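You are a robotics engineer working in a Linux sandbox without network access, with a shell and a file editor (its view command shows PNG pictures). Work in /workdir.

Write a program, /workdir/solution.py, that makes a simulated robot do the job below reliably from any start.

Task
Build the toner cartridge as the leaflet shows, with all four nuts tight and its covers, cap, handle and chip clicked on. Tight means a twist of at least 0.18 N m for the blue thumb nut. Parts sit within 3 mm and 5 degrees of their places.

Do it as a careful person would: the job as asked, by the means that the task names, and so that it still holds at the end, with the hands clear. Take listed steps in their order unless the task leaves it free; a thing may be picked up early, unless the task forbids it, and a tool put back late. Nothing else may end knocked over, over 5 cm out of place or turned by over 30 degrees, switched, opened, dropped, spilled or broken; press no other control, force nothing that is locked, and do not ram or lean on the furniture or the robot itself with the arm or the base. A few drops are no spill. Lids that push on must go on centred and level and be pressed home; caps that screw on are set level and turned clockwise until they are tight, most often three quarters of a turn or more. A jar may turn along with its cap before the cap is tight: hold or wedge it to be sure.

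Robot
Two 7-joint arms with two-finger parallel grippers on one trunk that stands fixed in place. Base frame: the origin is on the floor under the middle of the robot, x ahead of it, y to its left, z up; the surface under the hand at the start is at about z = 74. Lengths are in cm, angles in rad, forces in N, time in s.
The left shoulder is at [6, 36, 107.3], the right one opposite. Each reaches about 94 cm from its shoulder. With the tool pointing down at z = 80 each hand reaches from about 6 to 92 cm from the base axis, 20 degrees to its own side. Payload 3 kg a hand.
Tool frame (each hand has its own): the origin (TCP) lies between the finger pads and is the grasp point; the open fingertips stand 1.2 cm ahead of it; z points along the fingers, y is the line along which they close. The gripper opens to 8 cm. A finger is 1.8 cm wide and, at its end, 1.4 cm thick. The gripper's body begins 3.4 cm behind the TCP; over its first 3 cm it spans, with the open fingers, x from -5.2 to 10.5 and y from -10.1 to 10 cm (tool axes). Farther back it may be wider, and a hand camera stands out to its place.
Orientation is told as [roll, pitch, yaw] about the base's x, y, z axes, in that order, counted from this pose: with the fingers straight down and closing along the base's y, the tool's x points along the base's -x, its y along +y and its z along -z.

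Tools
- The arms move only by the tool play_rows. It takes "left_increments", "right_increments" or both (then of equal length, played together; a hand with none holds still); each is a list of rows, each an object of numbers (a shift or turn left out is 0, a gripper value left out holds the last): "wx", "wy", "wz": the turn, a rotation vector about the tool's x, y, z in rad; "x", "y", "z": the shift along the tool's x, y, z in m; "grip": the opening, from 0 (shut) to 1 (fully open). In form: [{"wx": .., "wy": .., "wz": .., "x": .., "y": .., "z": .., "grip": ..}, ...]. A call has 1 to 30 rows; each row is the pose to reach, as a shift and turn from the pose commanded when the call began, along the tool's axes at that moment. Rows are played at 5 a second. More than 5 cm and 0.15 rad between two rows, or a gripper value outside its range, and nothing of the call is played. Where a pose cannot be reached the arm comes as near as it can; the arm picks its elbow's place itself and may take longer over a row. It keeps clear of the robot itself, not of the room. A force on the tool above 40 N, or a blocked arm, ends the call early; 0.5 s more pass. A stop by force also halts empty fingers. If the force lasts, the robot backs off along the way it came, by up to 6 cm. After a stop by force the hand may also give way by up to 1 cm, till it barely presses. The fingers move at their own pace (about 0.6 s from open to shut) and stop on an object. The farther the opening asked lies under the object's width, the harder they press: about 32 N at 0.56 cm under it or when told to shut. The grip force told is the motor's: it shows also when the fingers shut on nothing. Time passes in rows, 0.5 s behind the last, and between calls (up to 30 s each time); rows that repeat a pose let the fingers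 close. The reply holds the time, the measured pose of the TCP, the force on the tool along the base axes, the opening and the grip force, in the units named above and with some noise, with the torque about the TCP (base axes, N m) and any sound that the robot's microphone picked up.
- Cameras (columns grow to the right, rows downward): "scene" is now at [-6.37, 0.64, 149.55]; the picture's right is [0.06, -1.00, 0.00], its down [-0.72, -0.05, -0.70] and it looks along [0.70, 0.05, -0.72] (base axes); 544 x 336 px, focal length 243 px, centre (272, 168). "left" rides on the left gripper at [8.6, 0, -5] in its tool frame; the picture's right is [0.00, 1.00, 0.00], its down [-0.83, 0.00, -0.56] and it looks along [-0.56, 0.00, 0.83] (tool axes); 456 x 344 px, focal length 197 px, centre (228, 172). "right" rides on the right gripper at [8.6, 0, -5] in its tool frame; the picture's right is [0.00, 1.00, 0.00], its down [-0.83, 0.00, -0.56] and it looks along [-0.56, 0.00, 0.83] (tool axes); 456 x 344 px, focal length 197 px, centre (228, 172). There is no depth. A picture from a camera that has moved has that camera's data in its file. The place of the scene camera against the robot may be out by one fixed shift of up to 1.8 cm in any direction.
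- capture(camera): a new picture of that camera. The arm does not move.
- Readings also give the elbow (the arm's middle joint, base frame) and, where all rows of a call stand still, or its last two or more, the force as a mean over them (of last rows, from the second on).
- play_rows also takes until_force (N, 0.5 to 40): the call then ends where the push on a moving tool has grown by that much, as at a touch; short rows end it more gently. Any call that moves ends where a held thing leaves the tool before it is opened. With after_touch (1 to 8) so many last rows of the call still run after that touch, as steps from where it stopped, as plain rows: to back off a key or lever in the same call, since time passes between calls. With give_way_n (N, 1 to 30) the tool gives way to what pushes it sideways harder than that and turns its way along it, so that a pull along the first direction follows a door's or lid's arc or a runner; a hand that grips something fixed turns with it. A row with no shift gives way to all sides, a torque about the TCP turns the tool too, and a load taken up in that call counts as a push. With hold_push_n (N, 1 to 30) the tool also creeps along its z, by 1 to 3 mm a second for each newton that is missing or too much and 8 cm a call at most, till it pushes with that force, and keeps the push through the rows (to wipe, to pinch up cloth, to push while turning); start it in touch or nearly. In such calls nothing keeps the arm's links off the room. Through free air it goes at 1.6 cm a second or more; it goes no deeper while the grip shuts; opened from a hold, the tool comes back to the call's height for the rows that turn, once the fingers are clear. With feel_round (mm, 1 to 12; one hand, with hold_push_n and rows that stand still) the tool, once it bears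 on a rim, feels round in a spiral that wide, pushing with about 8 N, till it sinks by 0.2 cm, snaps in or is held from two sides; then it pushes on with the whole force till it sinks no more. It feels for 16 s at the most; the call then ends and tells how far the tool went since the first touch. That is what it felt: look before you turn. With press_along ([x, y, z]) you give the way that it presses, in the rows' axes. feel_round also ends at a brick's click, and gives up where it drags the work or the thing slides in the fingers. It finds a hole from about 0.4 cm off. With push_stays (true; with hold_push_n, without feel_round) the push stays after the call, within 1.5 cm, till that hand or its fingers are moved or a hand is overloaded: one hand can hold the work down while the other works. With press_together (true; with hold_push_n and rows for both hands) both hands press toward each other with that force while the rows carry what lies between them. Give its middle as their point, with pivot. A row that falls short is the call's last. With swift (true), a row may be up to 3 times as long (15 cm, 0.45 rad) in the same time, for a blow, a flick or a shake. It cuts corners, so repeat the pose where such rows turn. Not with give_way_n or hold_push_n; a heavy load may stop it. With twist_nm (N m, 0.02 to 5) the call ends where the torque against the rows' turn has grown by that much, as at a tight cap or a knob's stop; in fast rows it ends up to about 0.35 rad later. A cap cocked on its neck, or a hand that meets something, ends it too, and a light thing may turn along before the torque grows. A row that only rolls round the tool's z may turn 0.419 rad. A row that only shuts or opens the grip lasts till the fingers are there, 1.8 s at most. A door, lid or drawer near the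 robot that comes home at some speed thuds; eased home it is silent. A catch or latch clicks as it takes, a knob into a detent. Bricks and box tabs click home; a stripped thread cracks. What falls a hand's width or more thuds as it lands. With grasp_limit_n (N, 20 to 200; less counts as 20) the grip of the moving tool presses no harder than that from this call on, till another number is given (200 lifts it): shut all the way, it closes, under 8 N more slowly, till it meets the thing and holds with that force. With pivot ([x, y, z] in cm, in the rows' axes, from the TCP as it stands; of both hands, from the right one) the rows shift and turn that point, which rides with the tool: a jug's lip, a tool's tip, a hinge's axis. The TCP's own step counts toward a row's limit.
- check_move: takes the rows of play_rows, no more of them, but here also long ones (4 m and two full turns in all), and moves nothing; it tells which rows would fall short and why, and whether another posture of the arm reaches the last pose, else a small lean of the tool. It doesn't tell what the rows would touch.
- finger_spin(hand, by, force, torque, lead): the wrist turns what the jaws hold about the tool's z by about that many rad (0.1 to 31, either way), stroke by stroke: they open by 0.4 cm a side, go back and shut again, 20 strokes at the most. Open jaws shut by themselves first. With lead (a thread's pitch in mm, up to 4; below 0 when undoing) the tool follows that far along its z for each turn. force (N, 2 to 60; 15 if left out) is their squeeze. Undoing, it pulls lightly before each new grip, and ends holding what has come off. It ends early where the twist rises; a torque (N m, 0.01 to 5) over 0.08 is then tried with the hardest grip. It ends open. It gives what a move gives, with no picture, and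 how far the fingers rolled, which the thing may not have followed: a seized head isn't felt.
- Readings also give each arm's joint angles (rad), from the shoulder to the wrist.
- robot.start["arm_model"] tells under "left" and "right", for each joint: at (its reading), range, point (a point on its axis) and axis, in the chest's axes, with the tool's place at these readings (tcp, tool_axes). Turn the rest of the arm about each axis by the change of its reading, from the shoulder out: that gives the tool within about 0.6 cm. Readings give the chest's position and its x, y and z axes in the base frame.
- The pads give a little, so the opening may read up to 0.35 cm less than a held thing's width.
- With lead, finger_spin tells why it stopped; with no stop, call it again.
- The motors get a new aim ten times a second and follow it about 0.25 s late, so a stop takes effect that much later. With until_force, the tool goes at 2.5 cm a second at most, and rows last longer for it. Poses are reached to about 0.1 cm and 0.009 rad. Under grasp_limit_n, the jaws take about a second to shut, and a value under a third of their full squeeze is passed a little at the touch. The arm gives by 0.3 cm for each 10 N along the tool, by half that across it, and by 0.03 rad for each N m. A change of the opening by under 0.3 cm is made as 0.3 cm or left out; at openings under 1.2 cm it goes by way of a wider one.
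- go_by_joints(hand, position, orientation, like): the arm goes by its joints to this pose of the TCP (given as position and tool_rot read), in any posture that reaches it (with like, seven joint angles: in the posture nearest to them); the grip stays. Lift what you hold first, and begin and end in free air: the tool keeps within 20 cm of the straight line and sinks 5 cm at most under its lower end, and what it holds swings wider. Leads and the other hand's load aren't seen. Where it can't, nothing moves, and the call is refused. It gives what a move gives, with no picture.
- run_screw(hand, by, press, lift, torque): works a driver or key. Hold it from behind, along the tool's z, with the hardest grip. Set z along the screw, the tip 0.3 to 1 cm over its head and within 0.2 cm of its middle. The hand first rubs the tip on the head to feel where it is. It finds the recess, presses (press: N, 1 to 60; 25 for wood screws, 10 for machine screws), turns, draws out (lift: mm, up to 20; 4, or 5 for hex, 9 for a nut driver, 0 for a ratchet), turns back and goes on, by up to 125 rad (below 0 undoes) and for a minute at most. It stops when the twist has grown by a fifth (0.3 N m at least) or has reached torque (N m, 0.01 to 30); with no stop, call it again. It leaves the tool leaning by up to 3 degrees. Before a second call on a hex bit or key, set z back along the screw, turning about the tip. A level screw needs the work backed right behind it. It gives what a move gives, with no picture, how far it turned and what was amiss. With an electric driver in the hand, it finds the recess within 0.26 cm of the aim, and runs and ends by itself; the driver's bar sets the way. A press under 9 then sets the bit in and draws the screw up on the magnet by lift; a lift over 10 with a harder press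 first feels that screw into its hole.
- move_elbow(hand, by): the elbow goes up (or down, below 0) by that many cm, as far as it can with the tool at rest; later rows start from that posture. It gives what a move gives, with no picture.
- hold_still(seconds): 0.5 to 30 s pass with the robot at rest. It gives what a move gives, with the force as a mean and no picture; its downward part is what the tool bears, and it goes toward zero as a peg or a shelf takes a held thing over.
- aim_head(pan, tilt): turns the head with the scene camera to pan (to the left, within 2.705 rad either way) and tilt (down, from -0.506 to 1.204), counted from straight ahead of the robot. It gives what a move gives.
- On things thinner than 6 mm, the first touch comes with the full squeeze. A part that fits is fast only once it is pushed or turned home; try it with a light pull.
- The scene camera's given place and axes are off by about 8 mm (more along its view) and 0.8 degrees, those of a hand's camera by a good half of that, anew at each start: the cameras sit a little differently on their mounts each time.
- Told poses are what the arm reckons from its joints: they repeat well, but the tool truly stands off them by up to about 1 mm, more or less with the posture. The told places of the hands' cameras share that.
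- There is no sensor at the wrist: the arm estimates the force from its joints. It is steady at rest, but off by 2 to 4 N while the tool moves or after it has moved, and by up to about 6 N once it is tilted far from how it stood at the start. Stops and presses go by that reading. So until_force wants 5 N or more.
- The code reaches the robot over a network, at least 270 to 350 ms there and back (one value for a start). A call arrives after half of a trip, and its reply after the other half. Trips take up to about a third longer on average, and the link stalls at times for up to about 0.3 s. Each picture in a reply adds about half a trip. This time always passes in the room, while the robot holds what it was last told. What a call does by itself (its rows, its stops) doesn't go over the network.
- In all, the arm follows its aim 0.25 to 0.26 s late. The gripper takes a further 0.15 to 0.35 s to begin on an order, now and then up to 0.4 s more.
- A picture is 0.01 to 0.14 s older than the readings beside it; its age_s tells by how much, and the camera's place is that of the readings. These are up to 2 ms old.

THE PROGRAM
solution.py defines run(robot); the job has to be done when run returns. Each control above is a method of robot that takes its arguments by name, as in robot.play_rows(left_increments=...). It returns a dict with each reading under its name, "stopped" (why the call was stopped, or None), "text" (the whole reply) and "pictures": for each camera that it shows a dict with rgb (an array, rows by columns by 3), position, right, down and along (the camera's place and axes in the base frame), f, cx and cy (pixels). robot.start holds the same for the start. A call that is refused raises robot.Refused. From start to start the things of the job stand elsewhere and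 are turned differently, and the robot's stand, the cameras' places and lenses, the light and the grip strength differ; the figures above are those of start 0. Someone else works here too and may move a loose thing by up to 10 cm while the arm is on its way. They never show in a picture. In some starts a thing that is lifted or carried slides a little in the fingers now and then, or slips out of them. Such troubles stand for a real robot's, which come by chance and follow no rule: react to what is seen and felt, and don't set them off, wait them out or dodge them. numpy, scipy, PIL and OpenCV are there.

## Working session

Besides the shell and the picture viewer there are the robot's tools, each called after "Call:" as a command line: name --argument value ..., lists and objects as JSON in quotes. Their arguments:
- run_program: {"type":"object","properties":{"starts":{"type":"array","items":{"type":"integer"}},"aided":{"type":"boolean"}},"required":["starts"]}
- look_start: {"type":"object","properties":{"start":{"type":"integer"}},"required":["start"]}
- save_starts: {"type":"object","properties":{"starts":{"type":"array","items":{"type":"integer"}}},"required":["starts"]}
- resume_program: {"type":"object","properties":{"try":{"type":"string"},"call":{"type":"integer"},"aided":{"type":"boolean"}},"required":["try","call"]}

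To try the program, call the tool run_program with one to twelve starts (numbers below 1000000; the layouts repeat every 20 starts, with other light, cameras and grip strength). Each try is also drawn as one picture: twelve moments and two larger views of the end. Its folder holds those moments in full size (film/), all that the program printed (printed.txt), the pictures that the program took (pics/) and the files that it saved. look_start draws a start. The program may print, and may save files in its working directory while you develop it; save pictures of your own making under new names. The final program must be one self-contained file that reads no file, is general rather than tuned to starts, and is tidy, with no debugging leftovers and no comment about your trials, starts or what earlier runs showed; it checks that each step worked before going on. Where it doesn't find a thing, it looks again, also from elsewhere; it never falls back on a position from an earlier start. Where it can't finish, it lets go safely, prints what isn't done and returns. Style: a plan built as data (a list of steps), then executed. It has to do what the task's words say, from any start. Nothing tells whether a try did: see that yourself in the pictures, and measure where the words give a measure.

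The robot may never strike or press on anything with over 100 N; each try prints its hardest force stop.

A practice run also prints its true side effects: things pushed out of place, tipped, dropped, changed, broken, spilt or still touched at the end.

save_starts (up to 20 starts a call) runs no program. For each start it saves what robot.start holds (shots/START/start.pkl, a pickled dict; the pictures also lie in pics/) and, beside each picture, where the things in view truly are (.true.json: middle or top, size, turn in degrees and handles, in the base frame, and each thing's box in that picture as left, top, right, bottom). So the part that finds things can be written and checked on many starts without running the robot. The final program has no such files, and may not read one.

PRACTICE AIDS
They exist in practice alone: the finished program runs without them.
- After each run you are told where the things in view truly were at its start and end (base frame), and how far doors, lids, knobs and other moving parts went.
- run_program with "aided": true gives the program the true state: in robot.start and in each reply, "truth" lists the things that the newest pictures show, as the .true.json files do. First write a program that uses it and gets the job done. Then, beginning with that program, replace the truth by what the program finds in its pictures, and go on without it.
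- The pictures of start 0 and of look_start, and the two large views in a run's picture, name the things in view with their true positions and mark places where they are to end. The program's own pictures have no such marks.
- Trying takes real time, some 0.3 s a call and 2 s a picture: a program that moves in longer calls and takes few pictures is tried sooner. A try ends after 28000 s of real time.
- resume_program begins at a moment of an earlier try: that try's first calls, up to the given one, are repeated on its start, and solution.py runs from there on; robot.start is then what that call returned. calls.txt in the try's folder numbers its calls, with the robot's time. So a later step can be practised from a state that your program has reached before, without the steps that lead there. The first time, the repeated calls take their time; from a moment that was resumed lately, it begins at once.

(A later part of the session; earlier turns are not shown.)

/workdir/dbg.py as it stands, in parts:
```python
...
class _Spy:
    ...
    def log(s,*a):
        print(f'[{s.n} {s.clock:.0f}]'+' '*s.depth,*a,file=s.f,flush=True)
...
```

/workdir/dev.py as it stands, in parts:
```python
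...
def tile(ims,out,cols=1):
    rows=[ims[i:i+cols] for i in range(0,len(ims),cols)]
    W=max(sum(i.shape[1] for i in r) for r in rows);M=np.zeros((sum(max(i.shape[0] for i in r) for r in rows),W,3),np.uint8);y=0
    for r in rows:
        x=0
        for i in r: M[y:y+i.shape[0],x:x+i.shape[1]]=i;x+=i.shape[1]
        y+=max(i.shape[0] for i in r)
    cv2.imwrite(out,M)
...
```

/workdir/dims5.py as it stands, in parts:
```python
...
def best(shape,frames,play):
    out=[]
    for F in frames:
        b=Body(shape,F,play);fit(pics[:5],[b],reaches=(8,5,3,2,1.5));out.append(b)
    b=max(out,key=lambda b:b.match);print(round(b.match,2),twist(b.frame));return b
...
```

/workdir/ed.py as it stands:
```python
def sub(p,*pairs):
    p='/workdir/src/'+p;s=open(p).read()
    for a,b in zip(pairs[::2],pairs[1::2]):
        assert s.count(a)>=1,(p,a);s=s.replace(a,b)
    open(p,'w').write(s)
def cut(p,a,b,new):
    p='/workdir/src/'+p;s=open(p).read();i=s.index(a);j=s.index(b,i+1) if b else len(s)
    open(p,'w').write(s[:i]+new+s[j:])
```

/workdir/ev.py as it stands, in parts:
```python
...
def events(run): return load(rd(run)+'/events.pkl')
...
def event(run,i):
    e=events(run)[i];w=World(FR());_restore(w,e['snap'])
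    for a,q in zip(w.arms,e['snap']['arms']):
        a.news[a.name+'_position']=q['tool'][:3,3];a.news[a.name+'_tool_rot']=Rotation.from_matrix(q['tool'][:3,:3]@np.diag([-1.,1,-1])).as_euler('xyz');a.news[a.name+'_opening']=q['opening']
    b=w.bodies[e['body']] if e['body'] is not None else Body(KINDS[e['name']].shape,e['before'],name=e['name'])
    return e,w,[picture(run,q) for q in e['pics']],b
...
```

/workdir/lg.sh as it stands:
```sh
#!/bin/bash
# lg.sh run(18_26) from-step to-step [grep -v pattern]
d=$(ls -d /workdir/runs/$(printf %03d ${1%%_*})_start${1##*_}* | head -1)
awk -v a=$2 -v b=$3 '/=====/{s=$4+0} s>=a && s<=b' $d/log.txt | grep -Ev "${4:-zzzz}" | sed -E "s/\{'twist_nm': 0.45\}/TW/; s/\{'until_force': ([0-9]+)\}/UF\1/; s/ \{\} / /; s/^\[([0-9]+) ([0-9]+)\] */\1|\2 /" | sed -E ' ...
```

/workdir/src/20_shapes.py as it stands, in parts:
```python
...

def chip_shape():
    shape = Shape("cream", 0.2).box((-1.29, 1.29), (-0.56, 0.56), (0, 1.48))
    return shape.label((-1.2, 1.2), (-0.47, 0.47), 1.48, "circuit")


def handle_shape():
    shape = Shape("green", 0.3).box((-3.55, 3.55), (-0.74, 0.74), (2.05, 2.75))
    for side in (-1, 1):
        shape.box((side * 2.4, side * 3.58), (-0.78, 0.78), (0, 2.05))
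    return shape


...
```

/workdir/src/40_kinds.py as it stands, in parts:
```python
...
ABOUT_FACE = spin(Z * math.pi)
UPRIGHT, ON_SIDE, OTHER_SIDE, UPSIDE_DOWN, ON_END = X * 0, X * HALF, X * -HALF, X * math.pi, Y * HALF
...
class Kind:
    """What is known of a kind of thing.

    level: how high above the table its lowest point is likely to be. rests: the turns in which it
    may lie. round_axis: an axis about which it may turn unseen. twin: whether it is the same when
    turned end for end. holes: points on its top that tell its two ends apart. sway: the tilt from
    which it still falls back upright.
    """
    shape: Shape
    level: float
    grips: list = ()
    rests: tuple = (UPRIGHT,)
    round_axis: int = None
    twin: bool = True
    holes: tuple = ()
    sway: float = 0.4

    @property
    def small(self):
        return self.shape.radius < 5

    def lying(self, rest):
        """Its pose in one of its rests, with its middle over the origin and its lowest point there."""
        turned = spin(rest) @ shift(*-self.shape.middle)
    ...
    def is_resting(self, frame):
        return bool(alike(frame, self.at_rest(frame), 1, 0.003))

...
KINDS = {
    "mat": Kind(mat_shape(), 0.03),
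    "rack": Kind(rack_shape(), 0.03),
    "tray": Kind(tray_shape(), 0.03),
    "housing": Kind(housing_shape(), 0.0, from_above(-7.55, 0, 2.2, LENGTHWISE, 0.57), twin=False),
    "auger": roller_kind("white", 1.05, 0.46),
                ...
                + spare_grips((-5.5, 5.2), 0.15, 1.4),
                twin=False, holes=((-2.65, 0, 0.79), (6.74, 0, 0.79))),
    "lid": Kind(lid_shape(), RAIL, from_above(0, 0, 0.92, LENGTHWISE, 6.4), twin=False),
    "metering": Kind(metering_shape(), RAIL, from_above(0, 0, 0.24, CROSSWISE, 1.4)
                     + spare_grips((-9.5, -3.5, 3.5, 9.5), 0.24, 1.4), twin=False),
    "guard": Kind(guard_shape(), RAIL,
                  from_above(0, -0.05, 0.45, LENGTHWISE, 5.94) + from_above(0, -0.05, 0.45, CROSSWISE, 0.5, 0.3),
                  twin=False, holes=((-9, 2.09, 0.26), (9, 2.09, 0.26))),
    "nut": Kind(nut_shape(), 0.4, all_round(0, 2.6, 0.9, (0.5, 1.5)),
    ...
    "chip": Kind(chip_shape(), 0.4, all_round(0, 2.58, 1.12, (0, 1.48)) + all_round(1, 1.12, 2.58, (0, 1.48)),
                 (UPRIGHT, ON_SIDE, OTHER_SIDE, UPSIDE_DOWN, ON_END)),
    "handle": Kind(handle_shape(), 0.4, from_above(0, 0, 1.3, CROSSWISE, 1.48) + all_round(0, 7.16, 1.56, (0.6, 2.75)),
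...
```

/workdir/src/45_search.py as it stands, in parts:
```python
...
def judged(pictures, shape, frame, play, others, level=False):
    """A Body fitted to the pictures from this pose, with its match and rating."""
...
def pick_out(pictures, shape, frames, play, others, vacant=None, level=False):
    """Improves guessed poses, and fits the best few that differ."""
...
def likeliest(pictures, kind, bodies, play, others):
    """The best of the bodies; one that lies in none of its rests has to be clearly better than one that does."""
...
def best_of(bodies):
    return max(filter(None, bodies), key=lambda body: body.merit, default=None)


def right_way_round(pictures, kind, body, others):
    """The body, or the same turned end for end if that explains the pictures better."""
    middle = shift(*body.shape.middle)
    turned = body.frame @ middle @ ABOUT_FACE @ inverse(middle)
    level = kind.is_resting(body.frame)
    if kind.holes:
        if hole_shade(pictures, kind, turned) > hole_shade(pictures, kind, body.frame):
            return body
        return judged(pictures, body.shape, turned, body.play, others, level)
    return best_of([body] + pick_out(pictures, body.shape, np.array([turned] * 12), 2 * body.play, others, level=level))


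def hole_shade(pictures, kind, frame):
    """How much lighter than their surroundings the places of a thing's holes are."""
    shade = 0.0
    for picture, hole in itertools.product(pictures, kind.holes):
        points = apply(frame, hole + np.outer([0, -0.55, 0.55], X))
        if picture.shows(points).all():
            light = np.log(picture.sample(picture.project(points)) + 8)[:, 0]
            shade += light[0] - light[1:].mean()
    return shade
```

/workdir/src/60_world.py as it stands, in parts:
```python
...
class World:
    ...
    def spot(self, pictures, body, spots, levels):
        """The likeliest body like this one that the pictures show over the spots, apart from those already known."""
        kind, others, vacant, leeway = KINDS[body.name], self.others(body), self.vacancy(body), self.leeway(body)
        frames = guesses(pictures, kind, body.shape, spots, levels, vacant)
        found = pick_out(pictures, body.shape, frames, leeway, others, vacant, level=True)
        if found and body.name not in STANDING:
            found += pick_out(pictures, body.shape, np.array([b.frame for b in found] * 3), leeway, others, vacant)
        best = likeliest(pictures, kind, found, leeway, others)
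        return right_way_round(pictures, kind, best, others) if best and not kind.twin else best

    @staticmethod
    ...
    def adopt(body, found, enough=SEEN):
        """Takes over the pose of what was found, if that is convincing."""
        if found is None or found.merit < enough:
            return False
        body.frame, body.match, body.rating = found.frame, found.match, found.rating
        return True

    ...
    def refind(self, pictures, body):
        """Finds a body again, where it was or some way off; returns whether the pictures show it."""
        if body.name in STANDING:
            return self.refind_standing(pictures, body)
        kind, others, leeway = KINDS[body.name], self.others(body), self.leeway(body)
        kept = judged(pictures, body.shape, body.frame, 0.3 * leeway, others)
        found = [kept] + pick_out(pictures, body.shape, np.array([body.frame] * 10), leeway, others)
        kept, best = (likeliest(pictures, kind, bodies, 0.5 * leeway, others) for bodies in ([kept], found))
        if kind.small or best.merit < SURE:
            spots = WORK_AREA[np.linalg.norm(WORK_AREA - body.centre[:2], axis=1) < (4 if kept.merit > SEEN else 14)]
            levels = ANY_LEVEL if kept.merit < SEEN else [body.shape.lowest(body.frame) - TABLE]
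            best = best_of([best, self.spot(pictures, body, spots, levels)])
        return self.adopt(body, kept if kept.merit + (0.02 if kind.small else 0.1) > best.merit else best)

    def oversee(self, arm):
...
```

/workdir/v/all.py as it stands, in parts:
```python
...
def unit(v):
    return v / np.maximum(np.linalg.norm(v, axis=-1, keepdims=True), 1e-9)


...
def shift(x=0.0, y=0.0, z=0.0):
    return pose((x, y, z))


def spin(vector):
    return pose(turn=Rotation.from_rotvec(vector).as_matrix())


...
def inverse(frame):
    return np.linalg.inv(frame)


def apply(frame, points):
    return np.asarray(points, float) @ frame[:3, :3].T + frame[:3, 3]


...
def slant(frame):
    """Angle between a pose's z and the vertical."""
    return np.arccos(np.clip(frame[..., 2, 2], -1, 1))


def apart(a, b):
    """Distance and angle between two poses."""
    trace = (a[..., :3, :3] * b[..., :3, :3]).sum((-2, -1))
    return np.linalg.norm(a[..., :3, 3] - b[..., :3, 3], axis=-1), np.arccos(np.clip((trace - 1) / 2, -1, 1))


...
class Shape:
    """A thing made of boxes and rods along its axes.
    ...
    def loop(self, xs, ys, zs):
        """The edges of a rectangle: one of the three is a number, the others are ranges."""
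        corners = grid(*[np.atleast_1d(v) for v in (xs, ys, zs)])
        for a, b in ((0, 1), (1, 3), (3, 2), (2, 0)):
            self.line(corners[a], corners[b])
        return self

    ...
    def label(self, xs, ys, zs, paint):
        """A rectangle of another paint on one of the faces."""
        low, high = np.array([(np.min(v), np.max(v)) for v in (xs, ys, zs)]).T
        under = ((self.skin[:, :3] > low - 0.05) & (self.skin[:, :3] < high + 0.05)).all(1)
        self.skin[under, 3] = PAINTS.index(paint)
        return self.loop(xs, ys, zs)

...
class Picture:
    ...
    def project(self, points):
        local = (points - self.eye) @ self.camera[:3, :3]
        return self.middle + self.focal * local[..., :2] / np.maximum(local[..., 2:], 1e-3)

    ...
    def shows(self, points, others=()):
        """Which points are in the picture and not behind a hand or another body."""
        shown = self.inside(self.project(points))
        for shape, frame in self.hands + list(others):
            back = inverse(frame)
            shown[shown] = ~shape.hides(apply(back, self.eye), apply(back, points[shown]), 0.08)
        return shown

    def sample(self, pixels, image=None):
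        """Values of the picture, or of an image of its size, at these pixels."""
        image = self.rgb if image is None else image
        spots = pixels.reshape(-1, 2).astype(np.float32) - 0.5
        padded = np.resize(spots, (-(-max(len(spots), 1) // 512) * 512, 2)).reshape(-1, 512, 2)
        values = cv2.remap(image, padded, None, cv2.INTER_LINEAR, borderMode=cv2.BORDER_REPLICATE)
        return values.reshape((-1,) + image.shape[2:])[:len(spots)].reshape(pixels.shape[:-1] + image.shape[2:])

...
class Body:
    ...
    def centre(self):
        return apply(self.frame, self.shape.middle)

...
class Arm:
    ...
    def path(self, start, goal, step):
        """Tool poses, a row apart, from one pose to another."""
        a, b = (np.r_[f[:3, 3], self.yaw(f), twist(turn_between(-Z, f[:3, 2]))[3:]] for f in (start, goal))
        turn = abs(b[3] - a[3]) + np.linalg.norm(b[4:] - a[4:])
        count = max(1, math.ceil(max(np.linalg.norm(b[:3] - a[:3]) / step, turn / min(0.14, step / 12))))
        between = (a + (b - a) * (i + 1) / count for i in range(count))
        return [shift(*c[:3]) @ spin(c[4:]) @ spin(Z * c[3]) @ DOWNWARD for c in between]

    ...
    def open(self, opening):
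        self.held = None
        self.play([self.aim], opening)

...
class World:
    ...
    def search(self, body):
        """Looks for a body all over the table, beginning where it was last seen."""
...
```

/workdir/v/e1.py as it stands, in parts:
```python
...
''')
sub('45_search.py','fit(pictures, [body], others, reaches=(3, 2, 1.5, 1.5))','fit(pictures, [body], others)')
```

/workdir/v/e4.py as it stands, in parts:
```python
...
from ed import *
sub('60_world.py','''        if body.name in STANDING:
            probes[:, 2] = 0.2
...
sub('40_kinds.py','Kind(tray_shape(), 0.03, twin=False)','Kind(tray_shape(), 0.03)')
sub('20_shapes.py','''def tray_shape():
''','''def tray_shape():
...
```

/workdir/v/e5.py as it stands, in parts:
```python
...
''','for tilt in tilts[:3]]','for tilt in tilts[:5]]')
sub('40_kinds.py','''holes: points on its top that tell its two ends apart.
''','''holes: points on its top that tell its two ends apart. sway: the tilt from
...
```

View /workdir/v/e1.png

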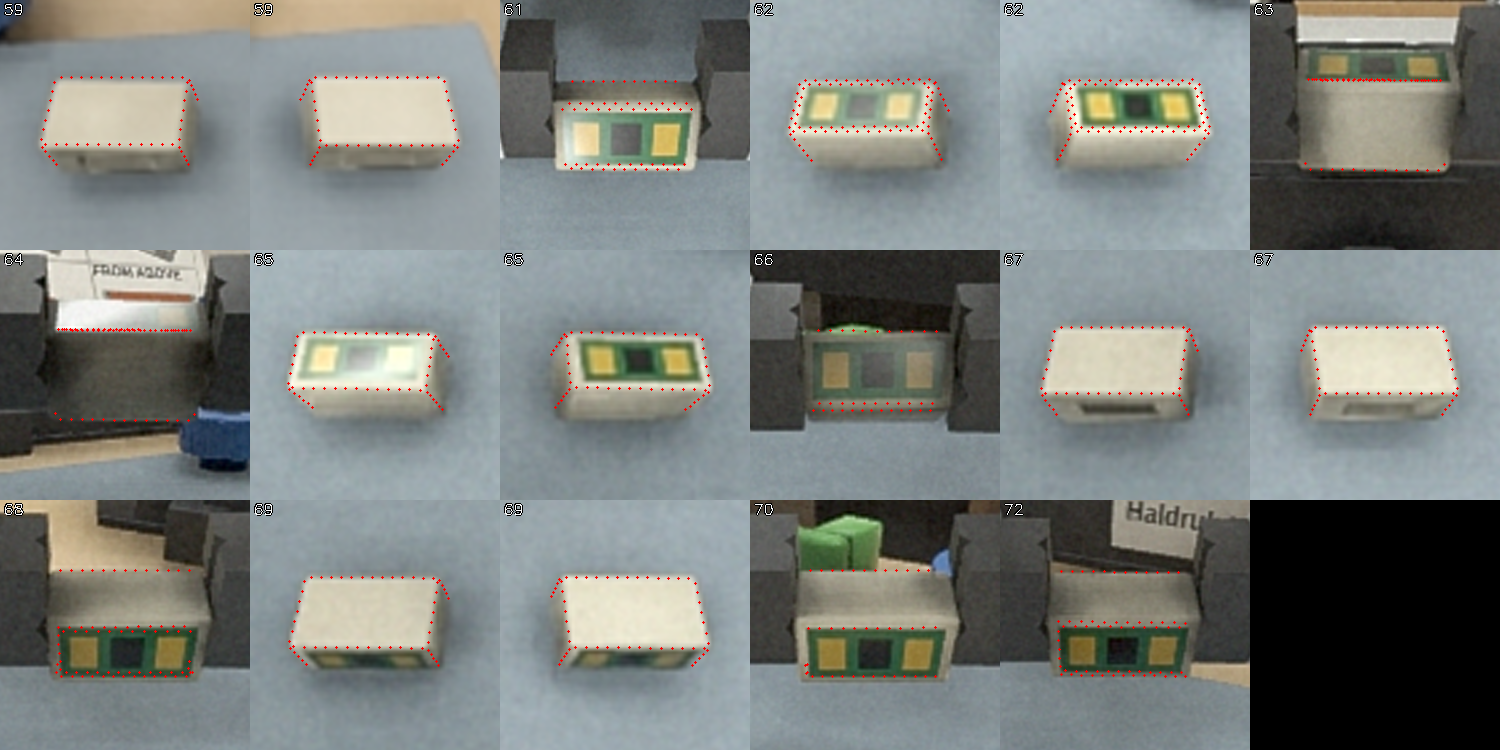

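View /workdir/v/e.png

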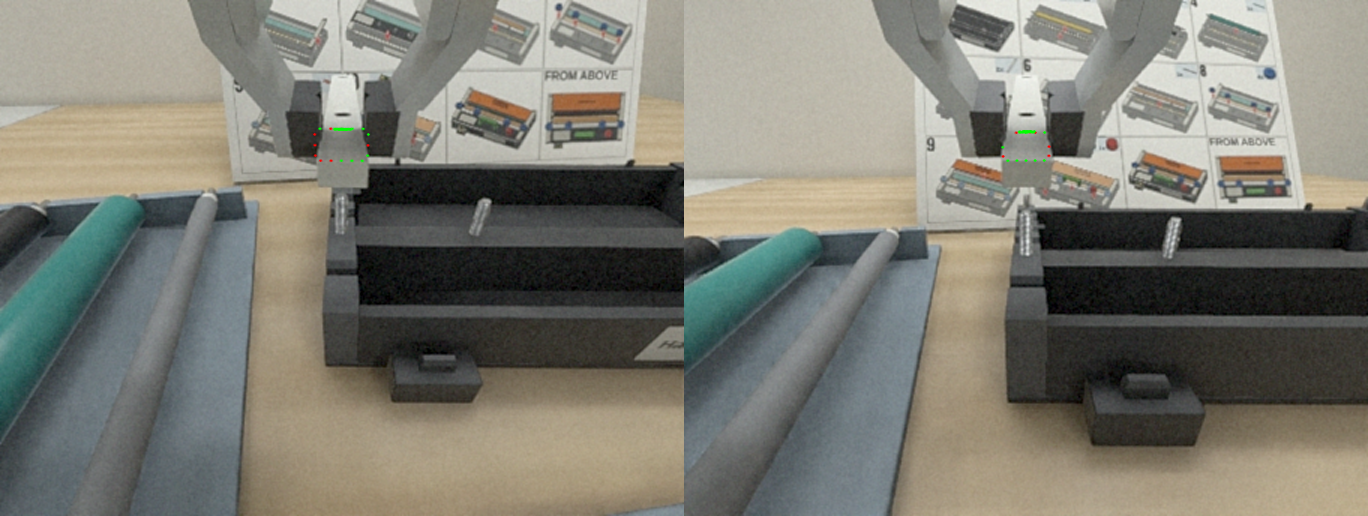

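```bash
cd /workdir && cat > v/sl.py <<'EOF'
import glob,re,numpy as np
for f in sorted(glob.glob('/workdir/runs/0*/log.txt')):
    prev=None
    for l in open(f):
        if 'slipped' in l and 'TROUBLE' in l and (' go ' in l or 'rows' in l): print(f[14:26],l.strip()[:100])
        m=re.search(r'check_hold #(\d+) (\w+)\s+(\S+) d(\[.*?\])(\[.*?\]).*err(\[.*?\])?',l)
        if m:
            d=np.array(eval(m[4]));r=np.array(eval(m[5]));e=m[6] and np.array(eval(m[6]))
            if (np.linalg.norm(d)>.25 or np.linalg.norm(r)>.06) and e is not None and np.linalg.norm(e)<.3: print(f[14:26],m[1],m[2],m[3],d,r,e)
EOF
python3 v/sl.py; grep -h -i -E "slid|slip" runs/0*/calls.txt runs/0*/printed.txt 2>/dev/null | sort | uniq -c | head
```

```text
017_start20/ 2 auger 0.55/0.49 [ 0.03  0.03 -0.07] [ 0.    -0.154 -0.004] [ 0.06 -0.05 -0.16]
017_start24/ [121 270]   go TROUBLE the auger slipped out of the fingers
018_start26/ 41 auger 0.47/0.62 [ 0.   -0.03 -0.32] [ 0.     0.011 -0.005] [ 0.   -0.19 -0.23]
018_start26/ 81 drum 0.77/0.60 [ 0.04 -0.07  0.29] [-0.    -0.019 -0.004] [-0.09  0.    0.01]
019_start21/ [33 82]   go TROUBLE the lid slipped out of the fingers
019_start243 76 cap 0.92/0.88 [-0.1   0.01  0.26] [-0.024 -0.     0.   ] [ 0.07 -0.05 -0.04]
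019_start27/ 75 handle 0.68/0.51 [ 0.08  0.   -0.03] [ 0.068  0.    -0.004] [0.07 0.1  0.05]
019_start28/ 20 bar 0.85/0.86 [-0.04 -0.    0.48] [-0.001  0.127 -0.   ] [0.04 0.16 0.22]
019_start28/ [283 479]   go TROUBLE the metering slipped out of the fingers
021_start46/ [274 560]   go TROUBLE the chip slipped out of the fingers
021_start53/ 29 bar 0.87/0.82 [-0.56 -0.01  0.07] [-0.001 -0.026  0.001] [-0.02  0.03 -0.15]
      1   slip [ 0.003 -0.012 -0.002 -0.01   0.     0.002] 0.93 [0.023 0.008 0.025 0.011 0.003 0.001] H [ 0.019 -0.    -0.002] 0.89 off [-0.007 -0.076  0.02  -0.015 -0.004  0.001]
      1   slip [ 0.009 -0.006  0.003 -0.004  0.001  0.001] 0.93 [0.027 0.008 0.025 0.011 0.003 0.001] H [0.024 0.    0.002] 0.93 off [-0.078 -0.038  0.06  -0.005  0.003  0.001]
      1   slip [ 0.017  0.015 -0.002  0.001 -0.003 -0.   ] 0.9 [0.076 0.027 0.047 0.016 0.014 0.   ] H [0.007 0.029 0.   ] 0.94 off [-0.011 -0.024  0.052  0.005 -0.001 -0.004]
      1   slip [ 0.037 -0.012 -0.019  0.001 -0.    -0.005] 0.91 [0.02  0.019 0.027 0.026 0.004 0.002] H [-0.011 -0.    -0.002] 0.86 off [ 0.02   0.087  0.115  0.    -0.003 -0.003]
      1   slip [ 0.059 -0.066  0.028 -0.005  0.002  0.002] 0.86 [0.013 0.008 0.012 0.006 0.001 0.002] H [-0.058 -0.    -0.011] 0.16 off [ 0.669 -0.368  0.141 -0.005  0.003  0.046]
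      1   slip [-0.002  0.02   0.044  0.001 -0.019  0.   ] 0.93 [0.06  0.023 0.042 0.016 0.011 0.02 ] H [ 0.161  0.012 -0.013] 0.48 off [-0.079 -0.045  0.068 -0.002 -0.022  0.009]
      1   slip [-0.011 -0.089 -0.    -0.031 -0.006 -0.001] 0.89 [0.023 0.008 0.027 0.012 0.003 0.001] H [ 0.01  -0.     0.001] 0.92 off [-0.104 -0.135  0.076 -0.028 -0.006 -0.003]
      1   slip [-0.015  0.005 -0.     0.002  0.002 -0.   ] 0.95 [0.073 0.026 0.045 0.014 0.011 0.   ] H [-0.048 -0.019  0.002] 0.99 off [-0.13  -0.04   0.033  0.006  0.002 -0.007]
      1   slip [-0.023 -0.015  0.169 -0.007  0.049  0.003] 0.93 [0.027 0.007 0.023 0.011 0.003 0.001] H [-0.058 -0.     0.001] 0.86 off [-0.07  -0.021  0.197 -0.011  0.046 -0.005]
      1   slip [-0.026 -0.007  0.052 -0.001  0.01   0.001] 0.91 [0.024 0.008 0.022 0.011 0.003 0.001] H [ 0.027 -0.     0.002] 0.9 off [-0.167  0.012  0.026  0.001  0.007 -0.007]
```

```bash
cd /workdir && cp -r src old/src_ctx7
cat ed.py; W=150 ./lg.sh 21_57 15 15 "track" | head -30; grep -h "heard\|crack" runs/021*/log.txt | head -3; grep -h TEXT runs/021*/log.txt | grep -i "turn" | cut -c1-330 | head
```

```text
def sub(p,*pairs):
    p='/workdir/src/'+p;s=open(p).read()
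    for a,b in zip(pairs[::2],pairs[1::2]):
        assert s.count(a)>=1,(p,a);s=s.replace(a,b)
    open(p,'w').write(s)
def cut(p,a,b,new):
    p='/workdir/src/'+p;s=open(p).read();i=s.index(a);j=s.index(b,i+1) if b else len(s)
    open(p,'w').write(s[:i]+new+s[j:])
144|252 ===== 15 tighten nut 1 (wall 473 cpu 39)
145|259 stance left seat=False c0.42 w-1.4 lean[0] tool[74.38,15.16,80.39] to[72.49,1.86,73.93] 
149|267 . l UF7 at [74.48,15.1,79.82] F [.5,.7,-.4] M [-.08,.07,-.06] op 0.0 26.4 STOP r6 force  
150|269 . l {HP15,,'push_stays': True} at [74.53,15.05,79.81] F [-4.6,3.2,15.2] M [-.01,.25,-.06] op 0.0 26.5   
150|269 hold_down None 
155|280 . r UF8 at [70.33,-4.33,80.05] F [.7,.7,.1] M [-.09,.09,-.04] op 3.86 0.0   
158|291 . r TW at [70.37,-4.4,80.14] F [2.0,1.2,0] M [-.09,.06,.01] op 2.5 40.8   
159|298 . r TW at [70.4,-4.37,80.1] F [1.7,1.7,.8] M [-.34,.08,-.02] op 2.5 40.5   
160|305 . r TW at [70.33,-4.41,80.1] F [.3,.5,-.4] M [-.09,.06,-.01] op 2.5 40.9   
161|313 . r TW at [70.42,-4.5,80.11] F [.8,-1.4,-.4] M [-.09,.13,-.04] op 2.46 40.9   
162|320 . r TW at [70.39,-4.41,80.07] F [.8,1.1,-.7] M [-.21,.04,-.17] op 2.5 40.7   
163|328 . r TW at [70.35,-4.45,80.1] F [1.5,.7,-.4] M [.03,.1,-.07] op 2.5 41.0   
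164|336 . r TW at [70.36,-4.43,80.1] F [.5,-.3,1.2] M [-.07,-.08,-.14] op 2.46 40.7   
165|339 . r TW at [70.32,-4.4,80.04] F [3.1,2.9,1.3] M [-.21,.3,-.17] op 2.46 40.9 STOP r11 torque
170|363 . r {'hand': 'right','by': 6,'force': 60,'torque': 0.25,'lead': 1.0} at [70.26,-4.41,80.1] F [-.1,.8,.3] M [-.06,.01,-.23] op 3.86 0.0 the twi
170|363 screw_down True 
173|367 height_on_stud 0.0 
[459 958]    TEXT {'stopped': 'stopped in row 6 (right hand): it sank and bears again, or is held from two sides; the commanded pose is now the measured one', 'clock': 957.7, "right joints allow a turn about the tool's z of": [2.793, -3.665], 'the right tool went since the first touch': [-0.1, -0.29, -0.62], 'heard': 'snap', 'stops so far': '2, the hardest at 51 N', 'stopped in row 6 (right hand)': 'it sank and bears again, or is held from two sides; the commanded pose is now the measured one'}
[356 733]    TEXT {'stopped': 'stopped in row 6 (left hand): it sank and bears again, or is held from two sides; the commanded pose is now the measured one', 'clock': 732.8, "left joints allow a turn about the tool's z of": [4.538, -1.92], 'the left tool went since the first touch': [-0.54, -0.04, -0.78], 'heard': 'snap', 'stopped in row 6 (left hand)': 'it sank and bears again, or is held from two sides; the commanded pose is now the measured one'}
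[121 213]    TEXT {'stopped': 'stopped in row 6 (right hand): it sank and bears again, or is held from two sides; the commanded pose is now the measured one', 'clock': 212.9, "right joints allow a turn about the tool's z of": [3.316, -2.967], 'the right tool went since the first touch': [-0.06, -0.05, -1.71], 'stopped in row 6 (
[145 251]    TEXT {'stopped': 'stopped in row 6 (right hand): it sank and bears again, or is held from two sides; the commanded pose is now the measured one', 'clock': 250.7, "right joints allow a turn about the tool's z of": [2.094, -4.363], 'the right tool went since the first touch': [-0.16, -0.32, -0.69], 'stopped in row 6 (
[199 417]    TEXT {'stopped': 'stopped in row 6 (right hand): it sank and bears again, or is held from two sides; the commanded pose is now the measured one', 'clock': 416.8, "right joints allow a turn about the tool's z of": [1.571, -4.363], 'the right tool went since the first touch': [-0.31, 0.06, -0.51], 'stopped in row 6 (r
[371 719]    TEXT {'stopped': 'stopped in row 6 (right hand): it sank and bears again, or is held from two sides; the commanded pose is now the measured one', 'clock': 719.4, "right joints allow a turn about the tool's z of": [1.745, -4.712], 'the right tool went since the first touch': [-0.03, -0.38, -0.58], 'stopped in row 6 (
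[400 765]    TEXT {'stopped': 'stopped in row 6 (right hand): it sank and bears again, or is held from two sides; the commanded pose is now the measured one', 'clock': 764.7, "right joints allow a turn about the tool's z of": [1.92, -4.712], 'the right tool went since the first touch': [-0.4, -0.06, -0.65], 'stopped in row 6 (ri
[216 444]    TEXT {'stopped': None, 'clock': 444.4, "right joints allow a turn about the tool's z of": [1.92, -4.189], 'the right tool went since the first touch': [-0.28, -0.1, 0.0], 'stops so far': '1, the hardest at 40 N'}
[260 535]    TEXT {'stopped': None, 'clock': 534.6, "right joints allow a turn about the tool's z of": [1.745, -4.363], 'the right tool went since the first touch': [0.11, -0.14, -0.19], 'stops so far': '1, the hardest at 40 N'}
[369 781]    TEXT {'stopped': 'stopped in row 6 (right hand): it sank and bears again, or is held from two sides; the commanded pose is now the measured one', 'clock': 780.9, "right joints allow a turn about the tool's z of": [4.189, -2.269], 'the right tool went since the first touch': [-0.13, -0.04, -0.55], 'stops so far': '2,
[459 958]    TEXT {'stopped': 'stopped in row 6 (right hand): it sank and bears again, or is held from two sides; the commanded pose is now the measured one', 'clock': 957.7, "right joints allow a turn about the tool's z of": [2.793, -3.665], 'the right tool went since the first touch': [-0.1, -0.29, -0.62], 'heard': 'snap', 'st
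[183 338]    TEXT {'stopped': None, 'clock': 338.0, "right joints allow a turn about the tool's z of": [3.142, -2.967], 'the right tool went since the first touch': [0.02, 0.13, -0.01]}
```

```bash
cd /workdir && export OMP_NUM_THREADS=1 OPENBLAS_NUM_THREADS=1 && cat dev.py | head -40; python3 ev.py 1.5 2 21_53 88
```

```text
import glob,pickle,sys,os,time
def source(upto=99):
    return ''.join(open(f).read() for f in sorted(glob.glob('/workdir/src/[0-9]*.py')) if int(os.path.basename(f)[:2])<=upto)
exec(compile(source(),'/workdir/v/all.py','exec'));open('/workdir/v/all.py','w').write(source())
np.set_printoptions(precision=3,suppress=True,linewidth=170)
def load(f): return pickle.load(open(f,'rb'))
def overlay(pic,bodies,others=(),s=2,gam=0.7,crop=None,flip=True,pad=15):
    im=cv2.resize((255*(pic.rgb/255)**gam).astype(np.uint8)[:,:,::-1],None,fx=s,fy=s,interpolation=cv2.INTER_CUBIC);allp=[]
    for b in bodies:
        rest=[(c.shape,c.frame) for c in bodies if c is not b]+list(others)
        pts,px,n=pic.edges_of(b.shape,b.frame,rest);allp.append(px)
        e,st=pic.nearest_edges(px,n,1.5)
        for p,ee,ss in zip(px,e,st):
            cv2.circle(im,(int((p[0]*s-.5)*16),int((p[1]*s-.5)*16)),12 if s<3 else 18,(0,255,0) if abs(ee)<.7 and ss>4 else (0,0,255),-1,cv2.LINE_AA,4)
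    if crop=='auto':
        a=np.concatenate(allp)
        crop=(*np.maximum(a.min(0)-pad,0),*(a.max(0)+pad)) if len(a) else (0,0,50,50)
    if crop is not None: c=[int(x*s) for x in crop];im=im[c[1]:c[3],c[0]:c[2]]
    return np.ascontiguousarray(im[::-1,::-1] if flip else im)
def tile(ims,out,cols=1):
    rows=[ims[i:i+cols] for i in range(0,len(ims),cols)]
    W=max(sum(i.shape[1] for i in r) for r in rows);M=np.zeros((sum(max(i.shape[0] for i in r) for r in rows),W,3),np.uint8);y=0
    for r in rows:
        x=0
        for i in r: M[y:y+i.shape[0],x:x+i.shape[1]]=i;x+=i.shape[1]
        y+=max(i.shape[0] for i in r)
    cv2.imwrite(out,M)
def toolpose(r,h): return pose(r[h+'_position'],Rotation.from_euler('xyz',r[h+'_tool_rot']).as_matrix()@np.diag([-1.,1,-1]))
MOUNT0=pose((8.6,0,-5),np.array([[0,1,0],[-.8269,0,-.5624],[-.5624,0,.8269]]).T)
CAL=load('/workdir/cal203.pkl')
def P203(i,f=None):
    h='right' if i<32 else 'left';d=load(f or f'/workdir/runs/007_start203/w{i:02d}.pkl')
    p=Picture(d['pic'],h,untwist(CAL[h,6][:6]));p.tool=p.told@inverse(MOUNT0);p.cast=(-.02,.01,0) if i<32 else (-.04,.025,0);p.hands=[(hand_shape(8),p.tool)]
    return p
def fit_dims(build,P,items,free=None,reaches=(3,2,1.5,1.5),prior=0.3):
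    """items: list of (pictures, Body, others[, build args]); alternates joint GN on dims + body poses"""
    keys=free or list(P);P=dict(P);P0=dict(P)
    for reach in reaches:
        A=[];E=[];S=[]
        for k,it in enumerate(items):
```

View /workdir/v/e.png

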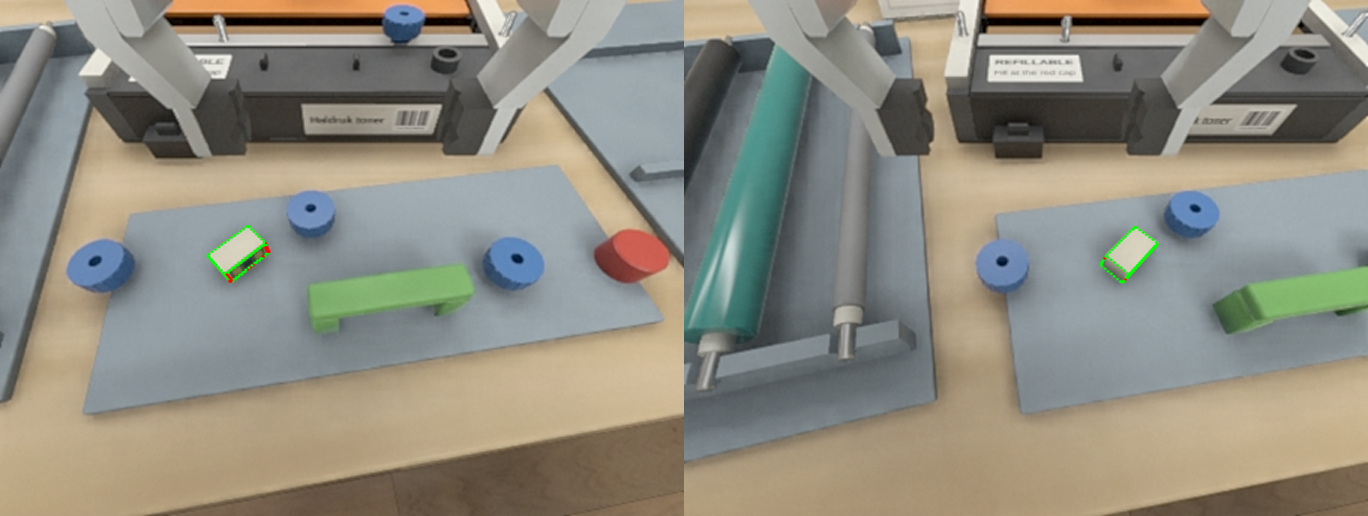

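```bash
cd /workdir && grep -h -i -o -E "\('(left|right) hand out of reach[^)]*\)" runs/0*/log.txt | cut -c1-260 | sed -E 's/[0-9.-]+/N/g' | sort | uniq -c | sort -rn | head; grep -n -i "other hand\|other arm\|each other\|itself" runs/0*/log.txt | cut -c1-420 | head -8; cat dry.py | head -60
```

```text
      7 ('right hand out of reach, approached as far as the arm can', 'row N (row N: joint N, N at its end (N is at the shoulder)
      2 ('right hand out of reach, approached as far as the arm can', 'row N (row N: the arm would meet the other arm; short by N cm and N rad)
      2 ('left hand out of reach, approached as far as the arm can', 'row N (row N: the arm would meet the other arm; short by N cm and N rad)
      2 ('left hand out of reach, approached as far as the arm can', 'row N (row N: the arm is stretched; short by N cm and N rad)
      2 ('left hand out of reach, approached as far as the arm can', 'row N (row N: joint N at its end (N is at the shoulder)
      1 ('right hand out of reach, approached as far as the arm can', 'row N (row N: the arm is stretched; short by N cm and N rad)
runs/019_start25/log.txt:389:[528 942]      . r {} at [68.76, 1.76, 86.96] F [0.4, -2.3, -1.0] M [0.22, 0.12, -0.05] op 3.27 0.1   [('right hand out of reach, approached as far as the arm can', 'row 2 (row 2: the arm would meet the other arm; short by 4.3 cm and 0.0 rad)')]
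runs/019_start25/log.txt:486:[646 1262]       . l {} at [68.95, 10.78, 92.12] F [-1.0, 0.7, -2.0] M [-0.21, -0.04, -0.03] op 3.29 0.1   [('left hand out of reach, approached as far as the arm can', 'row 3 (row 3: the arm would meet the other arm; short by 3.0 cm and 0.0 rad)')]
runs/019_start28/log.txt:378:[467 816]      . r {} at [71.98, 6.1, 86.92] F [0.3, 0.3, -0.9] M [0.07, 0.14, -0.11] op 3.25 0.0   [('right hand out of reach, approached as far as the arm can', 'row 2 (row 2: the arm would meet the other arm; short by 1.0 cm and 0.0 rad)')]
runs/020_start37/log.txt:4:[16 35]     . l {} at [48.56, 15.29, 109.42] F [-1.3, -1.8, 0.9] M [0.24, -0.18, -0.08] op 8.0 0.1   [('left hand out of reach, approached as far as the arm can', 'row 14 (row 14: the arm would meet the other arm; short by 2.4 cm and 0.105 rad)')]
# kinematic dry run on surveyed worlds
from dev import *
import dev, traceback
class Fake:
    class Refused(Exception): pass
    def __init__(s,n):
        s.start=load(f'shots/{n%20}/start.pkl');s.t=0;s.calls=0;s.looks=0;s.width=None
        s.st={k:v for k,v in s.start.items() if k.startswith(('left_','right_'))}
    def play_rows(s,**k):
        h='left' if 'left_increments' in k else 'right';rows=k[h+'_increments'];T=toolpose(s.st,h);assert 1<=len(rows)<=30
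        prev=np.zeros(6)
        for r in rows:
            v=np.array([r.get(q,0) for q in('x','y','z','wx','wy','wz')])
            d,a=apart(untwist(prev),untwist(v));roll=np.abs((v-prev)[3:5]).max()<1e-9
            if d>.05 or a>(.419 if roll else .15): raise s.Refused(f'row {d} {a}')
            s.t+=max(.2,d*100/2.5) if 'until_force' in k else .2;prev=v
            if 'grip' in r: s.st[h+'_opening']=r['grip']*8 if r['grip']>0 else (s.width or 0.1)-.1
        T=T@untwist(prev*np.repeat((100,1),3));s.st[h+'_position']=T[:3,3];s.st[h+'_tool_rot']=Rotation.from_matrix(T[:3,:3]@np.diag([-1.,1,-1])).as_euler('xyz')
        s.t+=.85;s.calls+=1
        return dict(s.st,stopped=None)
    def finger_spin(s,**k): s.t+=8;s.st[k['hand']+'_opening']=3.3;return dict(s.st,stopped=None,text='')
def dry(n,verbose=False):
    r=Fake(n);w=World(r)
    for name,f in load(f'v/world{n}.pkl'):
        b=Body(leaflet_shape() if name=='leaflet' else KINDS[name].shape,f,name=name)
        if name in STANDING+('leaflet',): w.standing[name]=b
        else: w.loose.append(b)
    def look(arm): r.looks+=1;r.t+=.6
    w.look=look;w.refind=lambda p,b:True;w.check_hold=lambda p,a,in_the_clear=0:None;w.track=lambda p,b:True
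    G=dev.__dict__;T,L,S,R=G0['take'],G0['let_go'],G0['screw_down'],G0['route'];note=[]
    def take(w,p,m):
        r.width=m.grip.width;T(w,p,m);t=m.tool();e=m.tool(len(m.frames)-1)
        note.append(f"{m.arm.name[0]}{'>' if m.seated is not None else '~'} c{m.cost:.2f} w{m.grip.width} lean{math.pi-slant(t):.2f}/{math.pi-slant(e):.2f}")
    def let_go(a):
        p=a.held;L(a);r.width=None
        if KINDS[p.name].small and a.move.seated is None:
            k=KINDS[p.name];c=p.centre
            if slant(p.frame)<.4: p.frame=flat(c[0],c[1],TABLE+PLATE,heading(p.frame))
    def sd(*a):
        r.width=2.6;x=S(*a);r.width=None;note.append(a[1].name[0]+(' held' if w.partner(a[1]).pressing else ' NOHOLD'));return x
    def hos(w,a,s): w.mounted[s]=0;w.assemble();return 0
    def route(*a):
        t=time.process_time();x=R(*a);cpu[0]+=time.process_time()-t;return x
    cpu=[0]
    G.update(take=take,let_go=let_go,screw_down=sd,push=lambda a:True,height_on_stud=hos,route=route)
    t00=time.process_time()
    for title,sk,*a in PLAN[1:]:
        t=r.t;note.clear();c=time.process_time()
        try: sk(w,*a)
        except Trouble as e: print(n,title,'FAILED',e,note);continue
        if verbose or len(note)>1 or 'NOHOLD' in str(note): print(n,f'{title}: {r.t-t:.0f}s cpu {time.process_time()-c:.1f}',note)
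    print(n,'total',round(r.t),'calls',r.calls,'looks',r.looks,'cpu',round(time.process_time()-t00),'route',round(cpu[0]))
G0=dict(dev.__dict__)
if __name__=='__main__':
    for i,n in enumerate(sys.argv[1:]): dry(int(n),i==0)
```

```bash
cd /workdir && export OMP_NUM_THREADS=1 OPENBLAS_NUM_THREADS=1 && python3 - <<'EOF'
from ed import *
cut('20_shapes.py','def chip_shape','def handle_shape','''def chip_shape():
    shape = Shape("cream", 0.2).box((-1.29, 1.29), (-0.56, 0.56), (0, 1.48))
    shape.label((-1.12, 1.12), (-0.43, 0.43), 1.48, "circuit").loop((-0.72, 0.72), (-0.19, 0.19), 0)
    return shape.label((-0.95, -0.48), (-0.28, 0.28), 1.48, "yellow").label((0.48, 0.95), (-0.28, 0.28), 1.48, "yellow")


''')
sub('40_kinds.py','''turned end for end. holes: points on its top that tell its two ends apart. sway: the tilt from
    which it still falls back upright.
''','''turned end for end. mistaken: a half turn after which it only looks much the same. dots: dark
    spots on its top that tell these two poses apart. sway: the tilt from which it still falls back
    upright.
''','''    holes: tuple = ()
''','''    mistaken: np.ndarray = None
    dots: tuple = ()
''','''0.57), twin=False),''','''0.57),
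                    twin=False, mistaken=ABOUT_FACE),''',
'twin=False, holes=((-2.65','twin=False, mistaken=ABOUT_FACE, dots=((-2.65',
'twin=False, holes=((-9','twin=False, mistaken=ABOUT_FACE, dots=((-9',
'6.4), twin=False),','6.4), twin=False, mistaken=ABOUT_FACE),',
'0.24, 1.4), twin=False),','0.24, 1.4), twin=False, mistaken=ABOUT_FACE),',
'(UPRIGHT, ON_SIDE, OTHER_SIDE, UPSIDE_DOWN, ON_END)),','(UPRIGHT, ON_SIDE, OTHER_SIDE, UPSIDE_DOWN, ON_END), mistaken=spin(UPSIDE_DOWN), dots=((0, 0, 1.48),)),')
cut('45_search.py','def right_way_round',None,'''def right_way_round(pictures, kind, body, others):
    """The body, or the pose that it is easily mistaken for, if that explains the pictures better."""
    if body is None or kind.mistaken is None:
        return body
    middle = shift(*body.shape.middle)
    turned = body.frame @ middle @ kind.mistaken @ inverse(middle)
    level = kind.is_resting(body.frame)
    if kind.dots:
        if dots_seen(pictures, kind, turned) <= dots_seen(pictures, kind, body.frame):
            return body
        return judged(pictures, body.shape, turned, body.play, others, level)
    return best_of([body] + pick_out(pictures, body.shape, np.array([turned] * 12), 2 * body.play, others, level=level))


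def dots_seen(pictures, kind, frame):
    """Above zero if the places of a thing's dots are clearly darker than their surroundings."""
    total = 0.0
    for picture, dot in itertools.product(pictures, kind.dots):
        points = apply(frame, dot + np.outer([0, -0.6, 0.6], X))
        if picture.shows(points).all() and unit(picture.eye - points[0]) @ frame[:3, 2] > 0.15:
            light = np.log(picture.sample(picture.project(points)) + 8)[:, 0]
            total += light[1:].mean() - light[0] - 0.12
    return total
''')
sub('60_world.py','''        best = likeliest(pictures, kind, found, leeway, others)
        return right_way_round(pictures, kind, best, others) if best and not kind.twin else best
''','''        return right_way_round(pictures, kind, likeliest(pictures, kind, found, leeway, others), others)
''','''        return self.adopt(body, kept if kept.merit + (0.02 if kind.small else 0.1) > best.merit else best)
''','''        best = kept if kept.merit + (0.02 if kind.small else 0.1) > best.merit else best
        return self.adopt(body, right_way_round(pictures, kind, best, others) if kind.dots else best)
''')
EOF
cat > v/c1.py <<'EOF'
import sys;sys.path.insert(0,'/workdir')
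from ev import *
import ev
ims=[];S=150
for run in sys.argv[1:]:
    for e in events(run):
        if e['kind']=='refind' and e['name']=='chip':
            e,w,ps,b=event(run,e['i']);ok=w.refind(ps,b);k=KINDS['chip'];m=shift(*k.shape.middle)
            t=b.frame@m@k.mistaken@inverse(m)
            print(run,e['i'],ok,f'{b.match:.2f}/{b.rating:.2f} slant {slant(b.frame):.2f} dots {dots_seen(ps,k,b.frame):.2f} vs {dots_seen(ps,k,t):.2f}',b.centre.round(2))
            p=ps[0];c=p.project(b.centre[None])[0];r=2.0*p.focal/np.linalg.norm(b.centre-p.eye);s=S/2/r
            M=np.array([[s,0,S/2-s*c[0]+(s-1)/2],[0,s,S/2-s*c[1]+(s-1)/2]])
            im=cv2.warpAffine((255*(p.rgb/255)**.8).astype(np.uint8)[:,:,::-1],M,(S,S),flags=cv2.INTER_CUBIC)
            q=p.project(apply(b.frame,[[0,0,.74],[0,0,2.2]]));q=((q-c)*s+S/2).round().astype(int)
            cv2.arrowedLine(im,tuple(q[0].tolist()),tuple(q[1].tolist()),(0,0,255),1)
            im=np.ascontiguousarray(im[::-1,::-1]);cv2.putText(im,f'{run[3:]}:{e["i"]} {slant(b.frame):.1f}',(3,14),0,.45,(0,0,0),1);ims.append(im)
tile(ims,f'v/c_{sys.argv[1]}.png',10)
EOF
(python3 v/c1.py 21_43 21_46 > v/o1.txt &  python3 v/c1.py 21_57 21_53 > v/o2.txt; wait); cat v/o1.txt v/o2.txt; python3 m.py v/e.png 1 1 v/c_21_43.png v/c_21_57.png
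```

```text
21_43 66 True 0.81/1.03 slant 1.57 dots 0.00 vs -0.05 [49.07 13.33 75.01]
21_43 68 True 0.73/0.86 slant 0.04 dots 1.41 vs 0.00 [51.47 19.22 75.3 ]
21_43 70 True 0.80/1.11 slant 1.57 dots 0.00 vs -0.41 [ 54.69 -15.08  75.11]
21_43 72 True 0.79/0.82 slant 0.00 dots 1.47 vs 0.00 [ 53.94 -15.18  75.24]
21_43 74 True 0.84/0.87 slant 0.00 dots 1.56 vs 0.00 [ 53.67 -15.36  75.3 ]
21_43 76 True 0.82/1.12 slant 1.57 dots 0.00 vs -0.18 [ 54.74 -15.05  75.03]
21_43 78 True 0.80/1.06 slant 1.06 dots 0.00 vs 0.00 [ 53.85 -15.25  74.95]
21_43 80 True 0.77/1.05 slant 1.06 dots 0.00 vs 0.00 [ 53.76 -15.23  75.02]
21_43 82 True 0.80/1.05 slant 1.06 dots 0.00 vs 0.00 [ 53.72 -15.28  75.05]
21_46 69 True 0.71/0.99 slant 1.57 dots 2.20 vs 0.00 [50.56 11.51 75.14]
21_46 71 True 0.74/0.74 slant 0.00 dots 1.78 vs 0.00 [52.27 14.33 75.28]
21_46 79 True 0.76/0.90 slant 0.00 dots 1.33 vs 0.00 [63.71 13.85 76.27]
21_46 80 True 0.71/1.02 slant 1.49 dots 0.05 vs 0.00 [56.09 -3.35 75.16]
21_46 81 True 0.69/0.79 slant 1.43 dots 0.00 vs 0.00 [53.23  4.01 80.3 ]
21_46 82 True 0.54/0.64 slant 1.91 dots 0.00 vs -0.08 [53.68  4.29 81.1 ]
21_46 83 True 0.80/0.83 slant 1.02 dots 0.00 vs 0.00 [53.83  4.85 81.81]
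21_46 84 True 0.74/0.79 slant 1.57 dots 0.90 vs 0.00 [54.95 -4.25 75.18]
21_46 85 True 0.63/0.86 slant 1.17 dots 0.00 vs 0.00 [55.3   6.97 80.71]
21_57 59 True 0.63/1.01 slant 1.57 dots 0.00 vs -0.22 [56.71 15.05 75.13]
21_57 60 True 0.77/0.96 slant 1.57 dots 2.05 vs 0.00 [56.66 15.02 75.16]
21_57 62 True 0.81/0.82 slant 0.00 dots 1.92 vs 0.00 [54.88 11.79 75.24]
21_57 65 True 0.79/0.87 slant 0.07 dots 1.66 vs 0.00 [54.48 12.11 75.23]
21_57 67 True 0.84/1.10 slant 1.57 dots 0.00 vs -0.25 [55.29 12.41 75.07]
21_57 69 True 0.66/1.10 slant 1.99 dots 0.00 vs 0.00 [53.79 11.96 75.5 ]
21_57 71 True 0.79/1.05 slant 1.57 dots 0.00 vs -0.28 [55.36 12.26 75.14]
21_57 74 True 0.76/1.03 slant 1.04 dots 0.00 vs 0.00 [56.93  0.1  75.14]
21_57 76 True 0.72/0.67 slant 0.00 dots 0.44 vs 0.00 [54.75 12.08 75.3 ]
21_53 88 True 0.86/1.18 slant 1.62 dots 1.30 vs 0.00 [55.57 10.81 75.1 ]
21_53 89 True 0.82/1.13 slant 1.62 dots 1.24 vs 0.00 [55.48 10.85 75.27]
21_53 90 True 0.83/1.14 slant 1.57 dots 1.23 vs 0.00 [55.58 10.81 75.06]
21_53 91 True 0.86/1.16 slant 1.62 dots 1.27 vs 0.00 [55.58 10.85 75.11]
21_53 92 True 0.83/1.15 slant 1.61 dots 1.25 vs 0.00 [55.53 10.88 75.07]
21_53 93 True 0.85/1.16 slant 1.61 dots 1.14 vs 0.00 [55.6  10.85 75.13]
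21_53 94 True 0.87/1.15 slant 1.62 dots 1.22 vs 0.00 [55.55 10.83 75.13]
21_53 95 True 0.82/1.14 slant 1.61 dots 1.20 vs 0.00 [55.5  10.82 75.2 ]
21_53 96 True 0.84/1.12 slant 1.63 dots 1.20 vs 0.00 [55.55 10.83 75.18]
```

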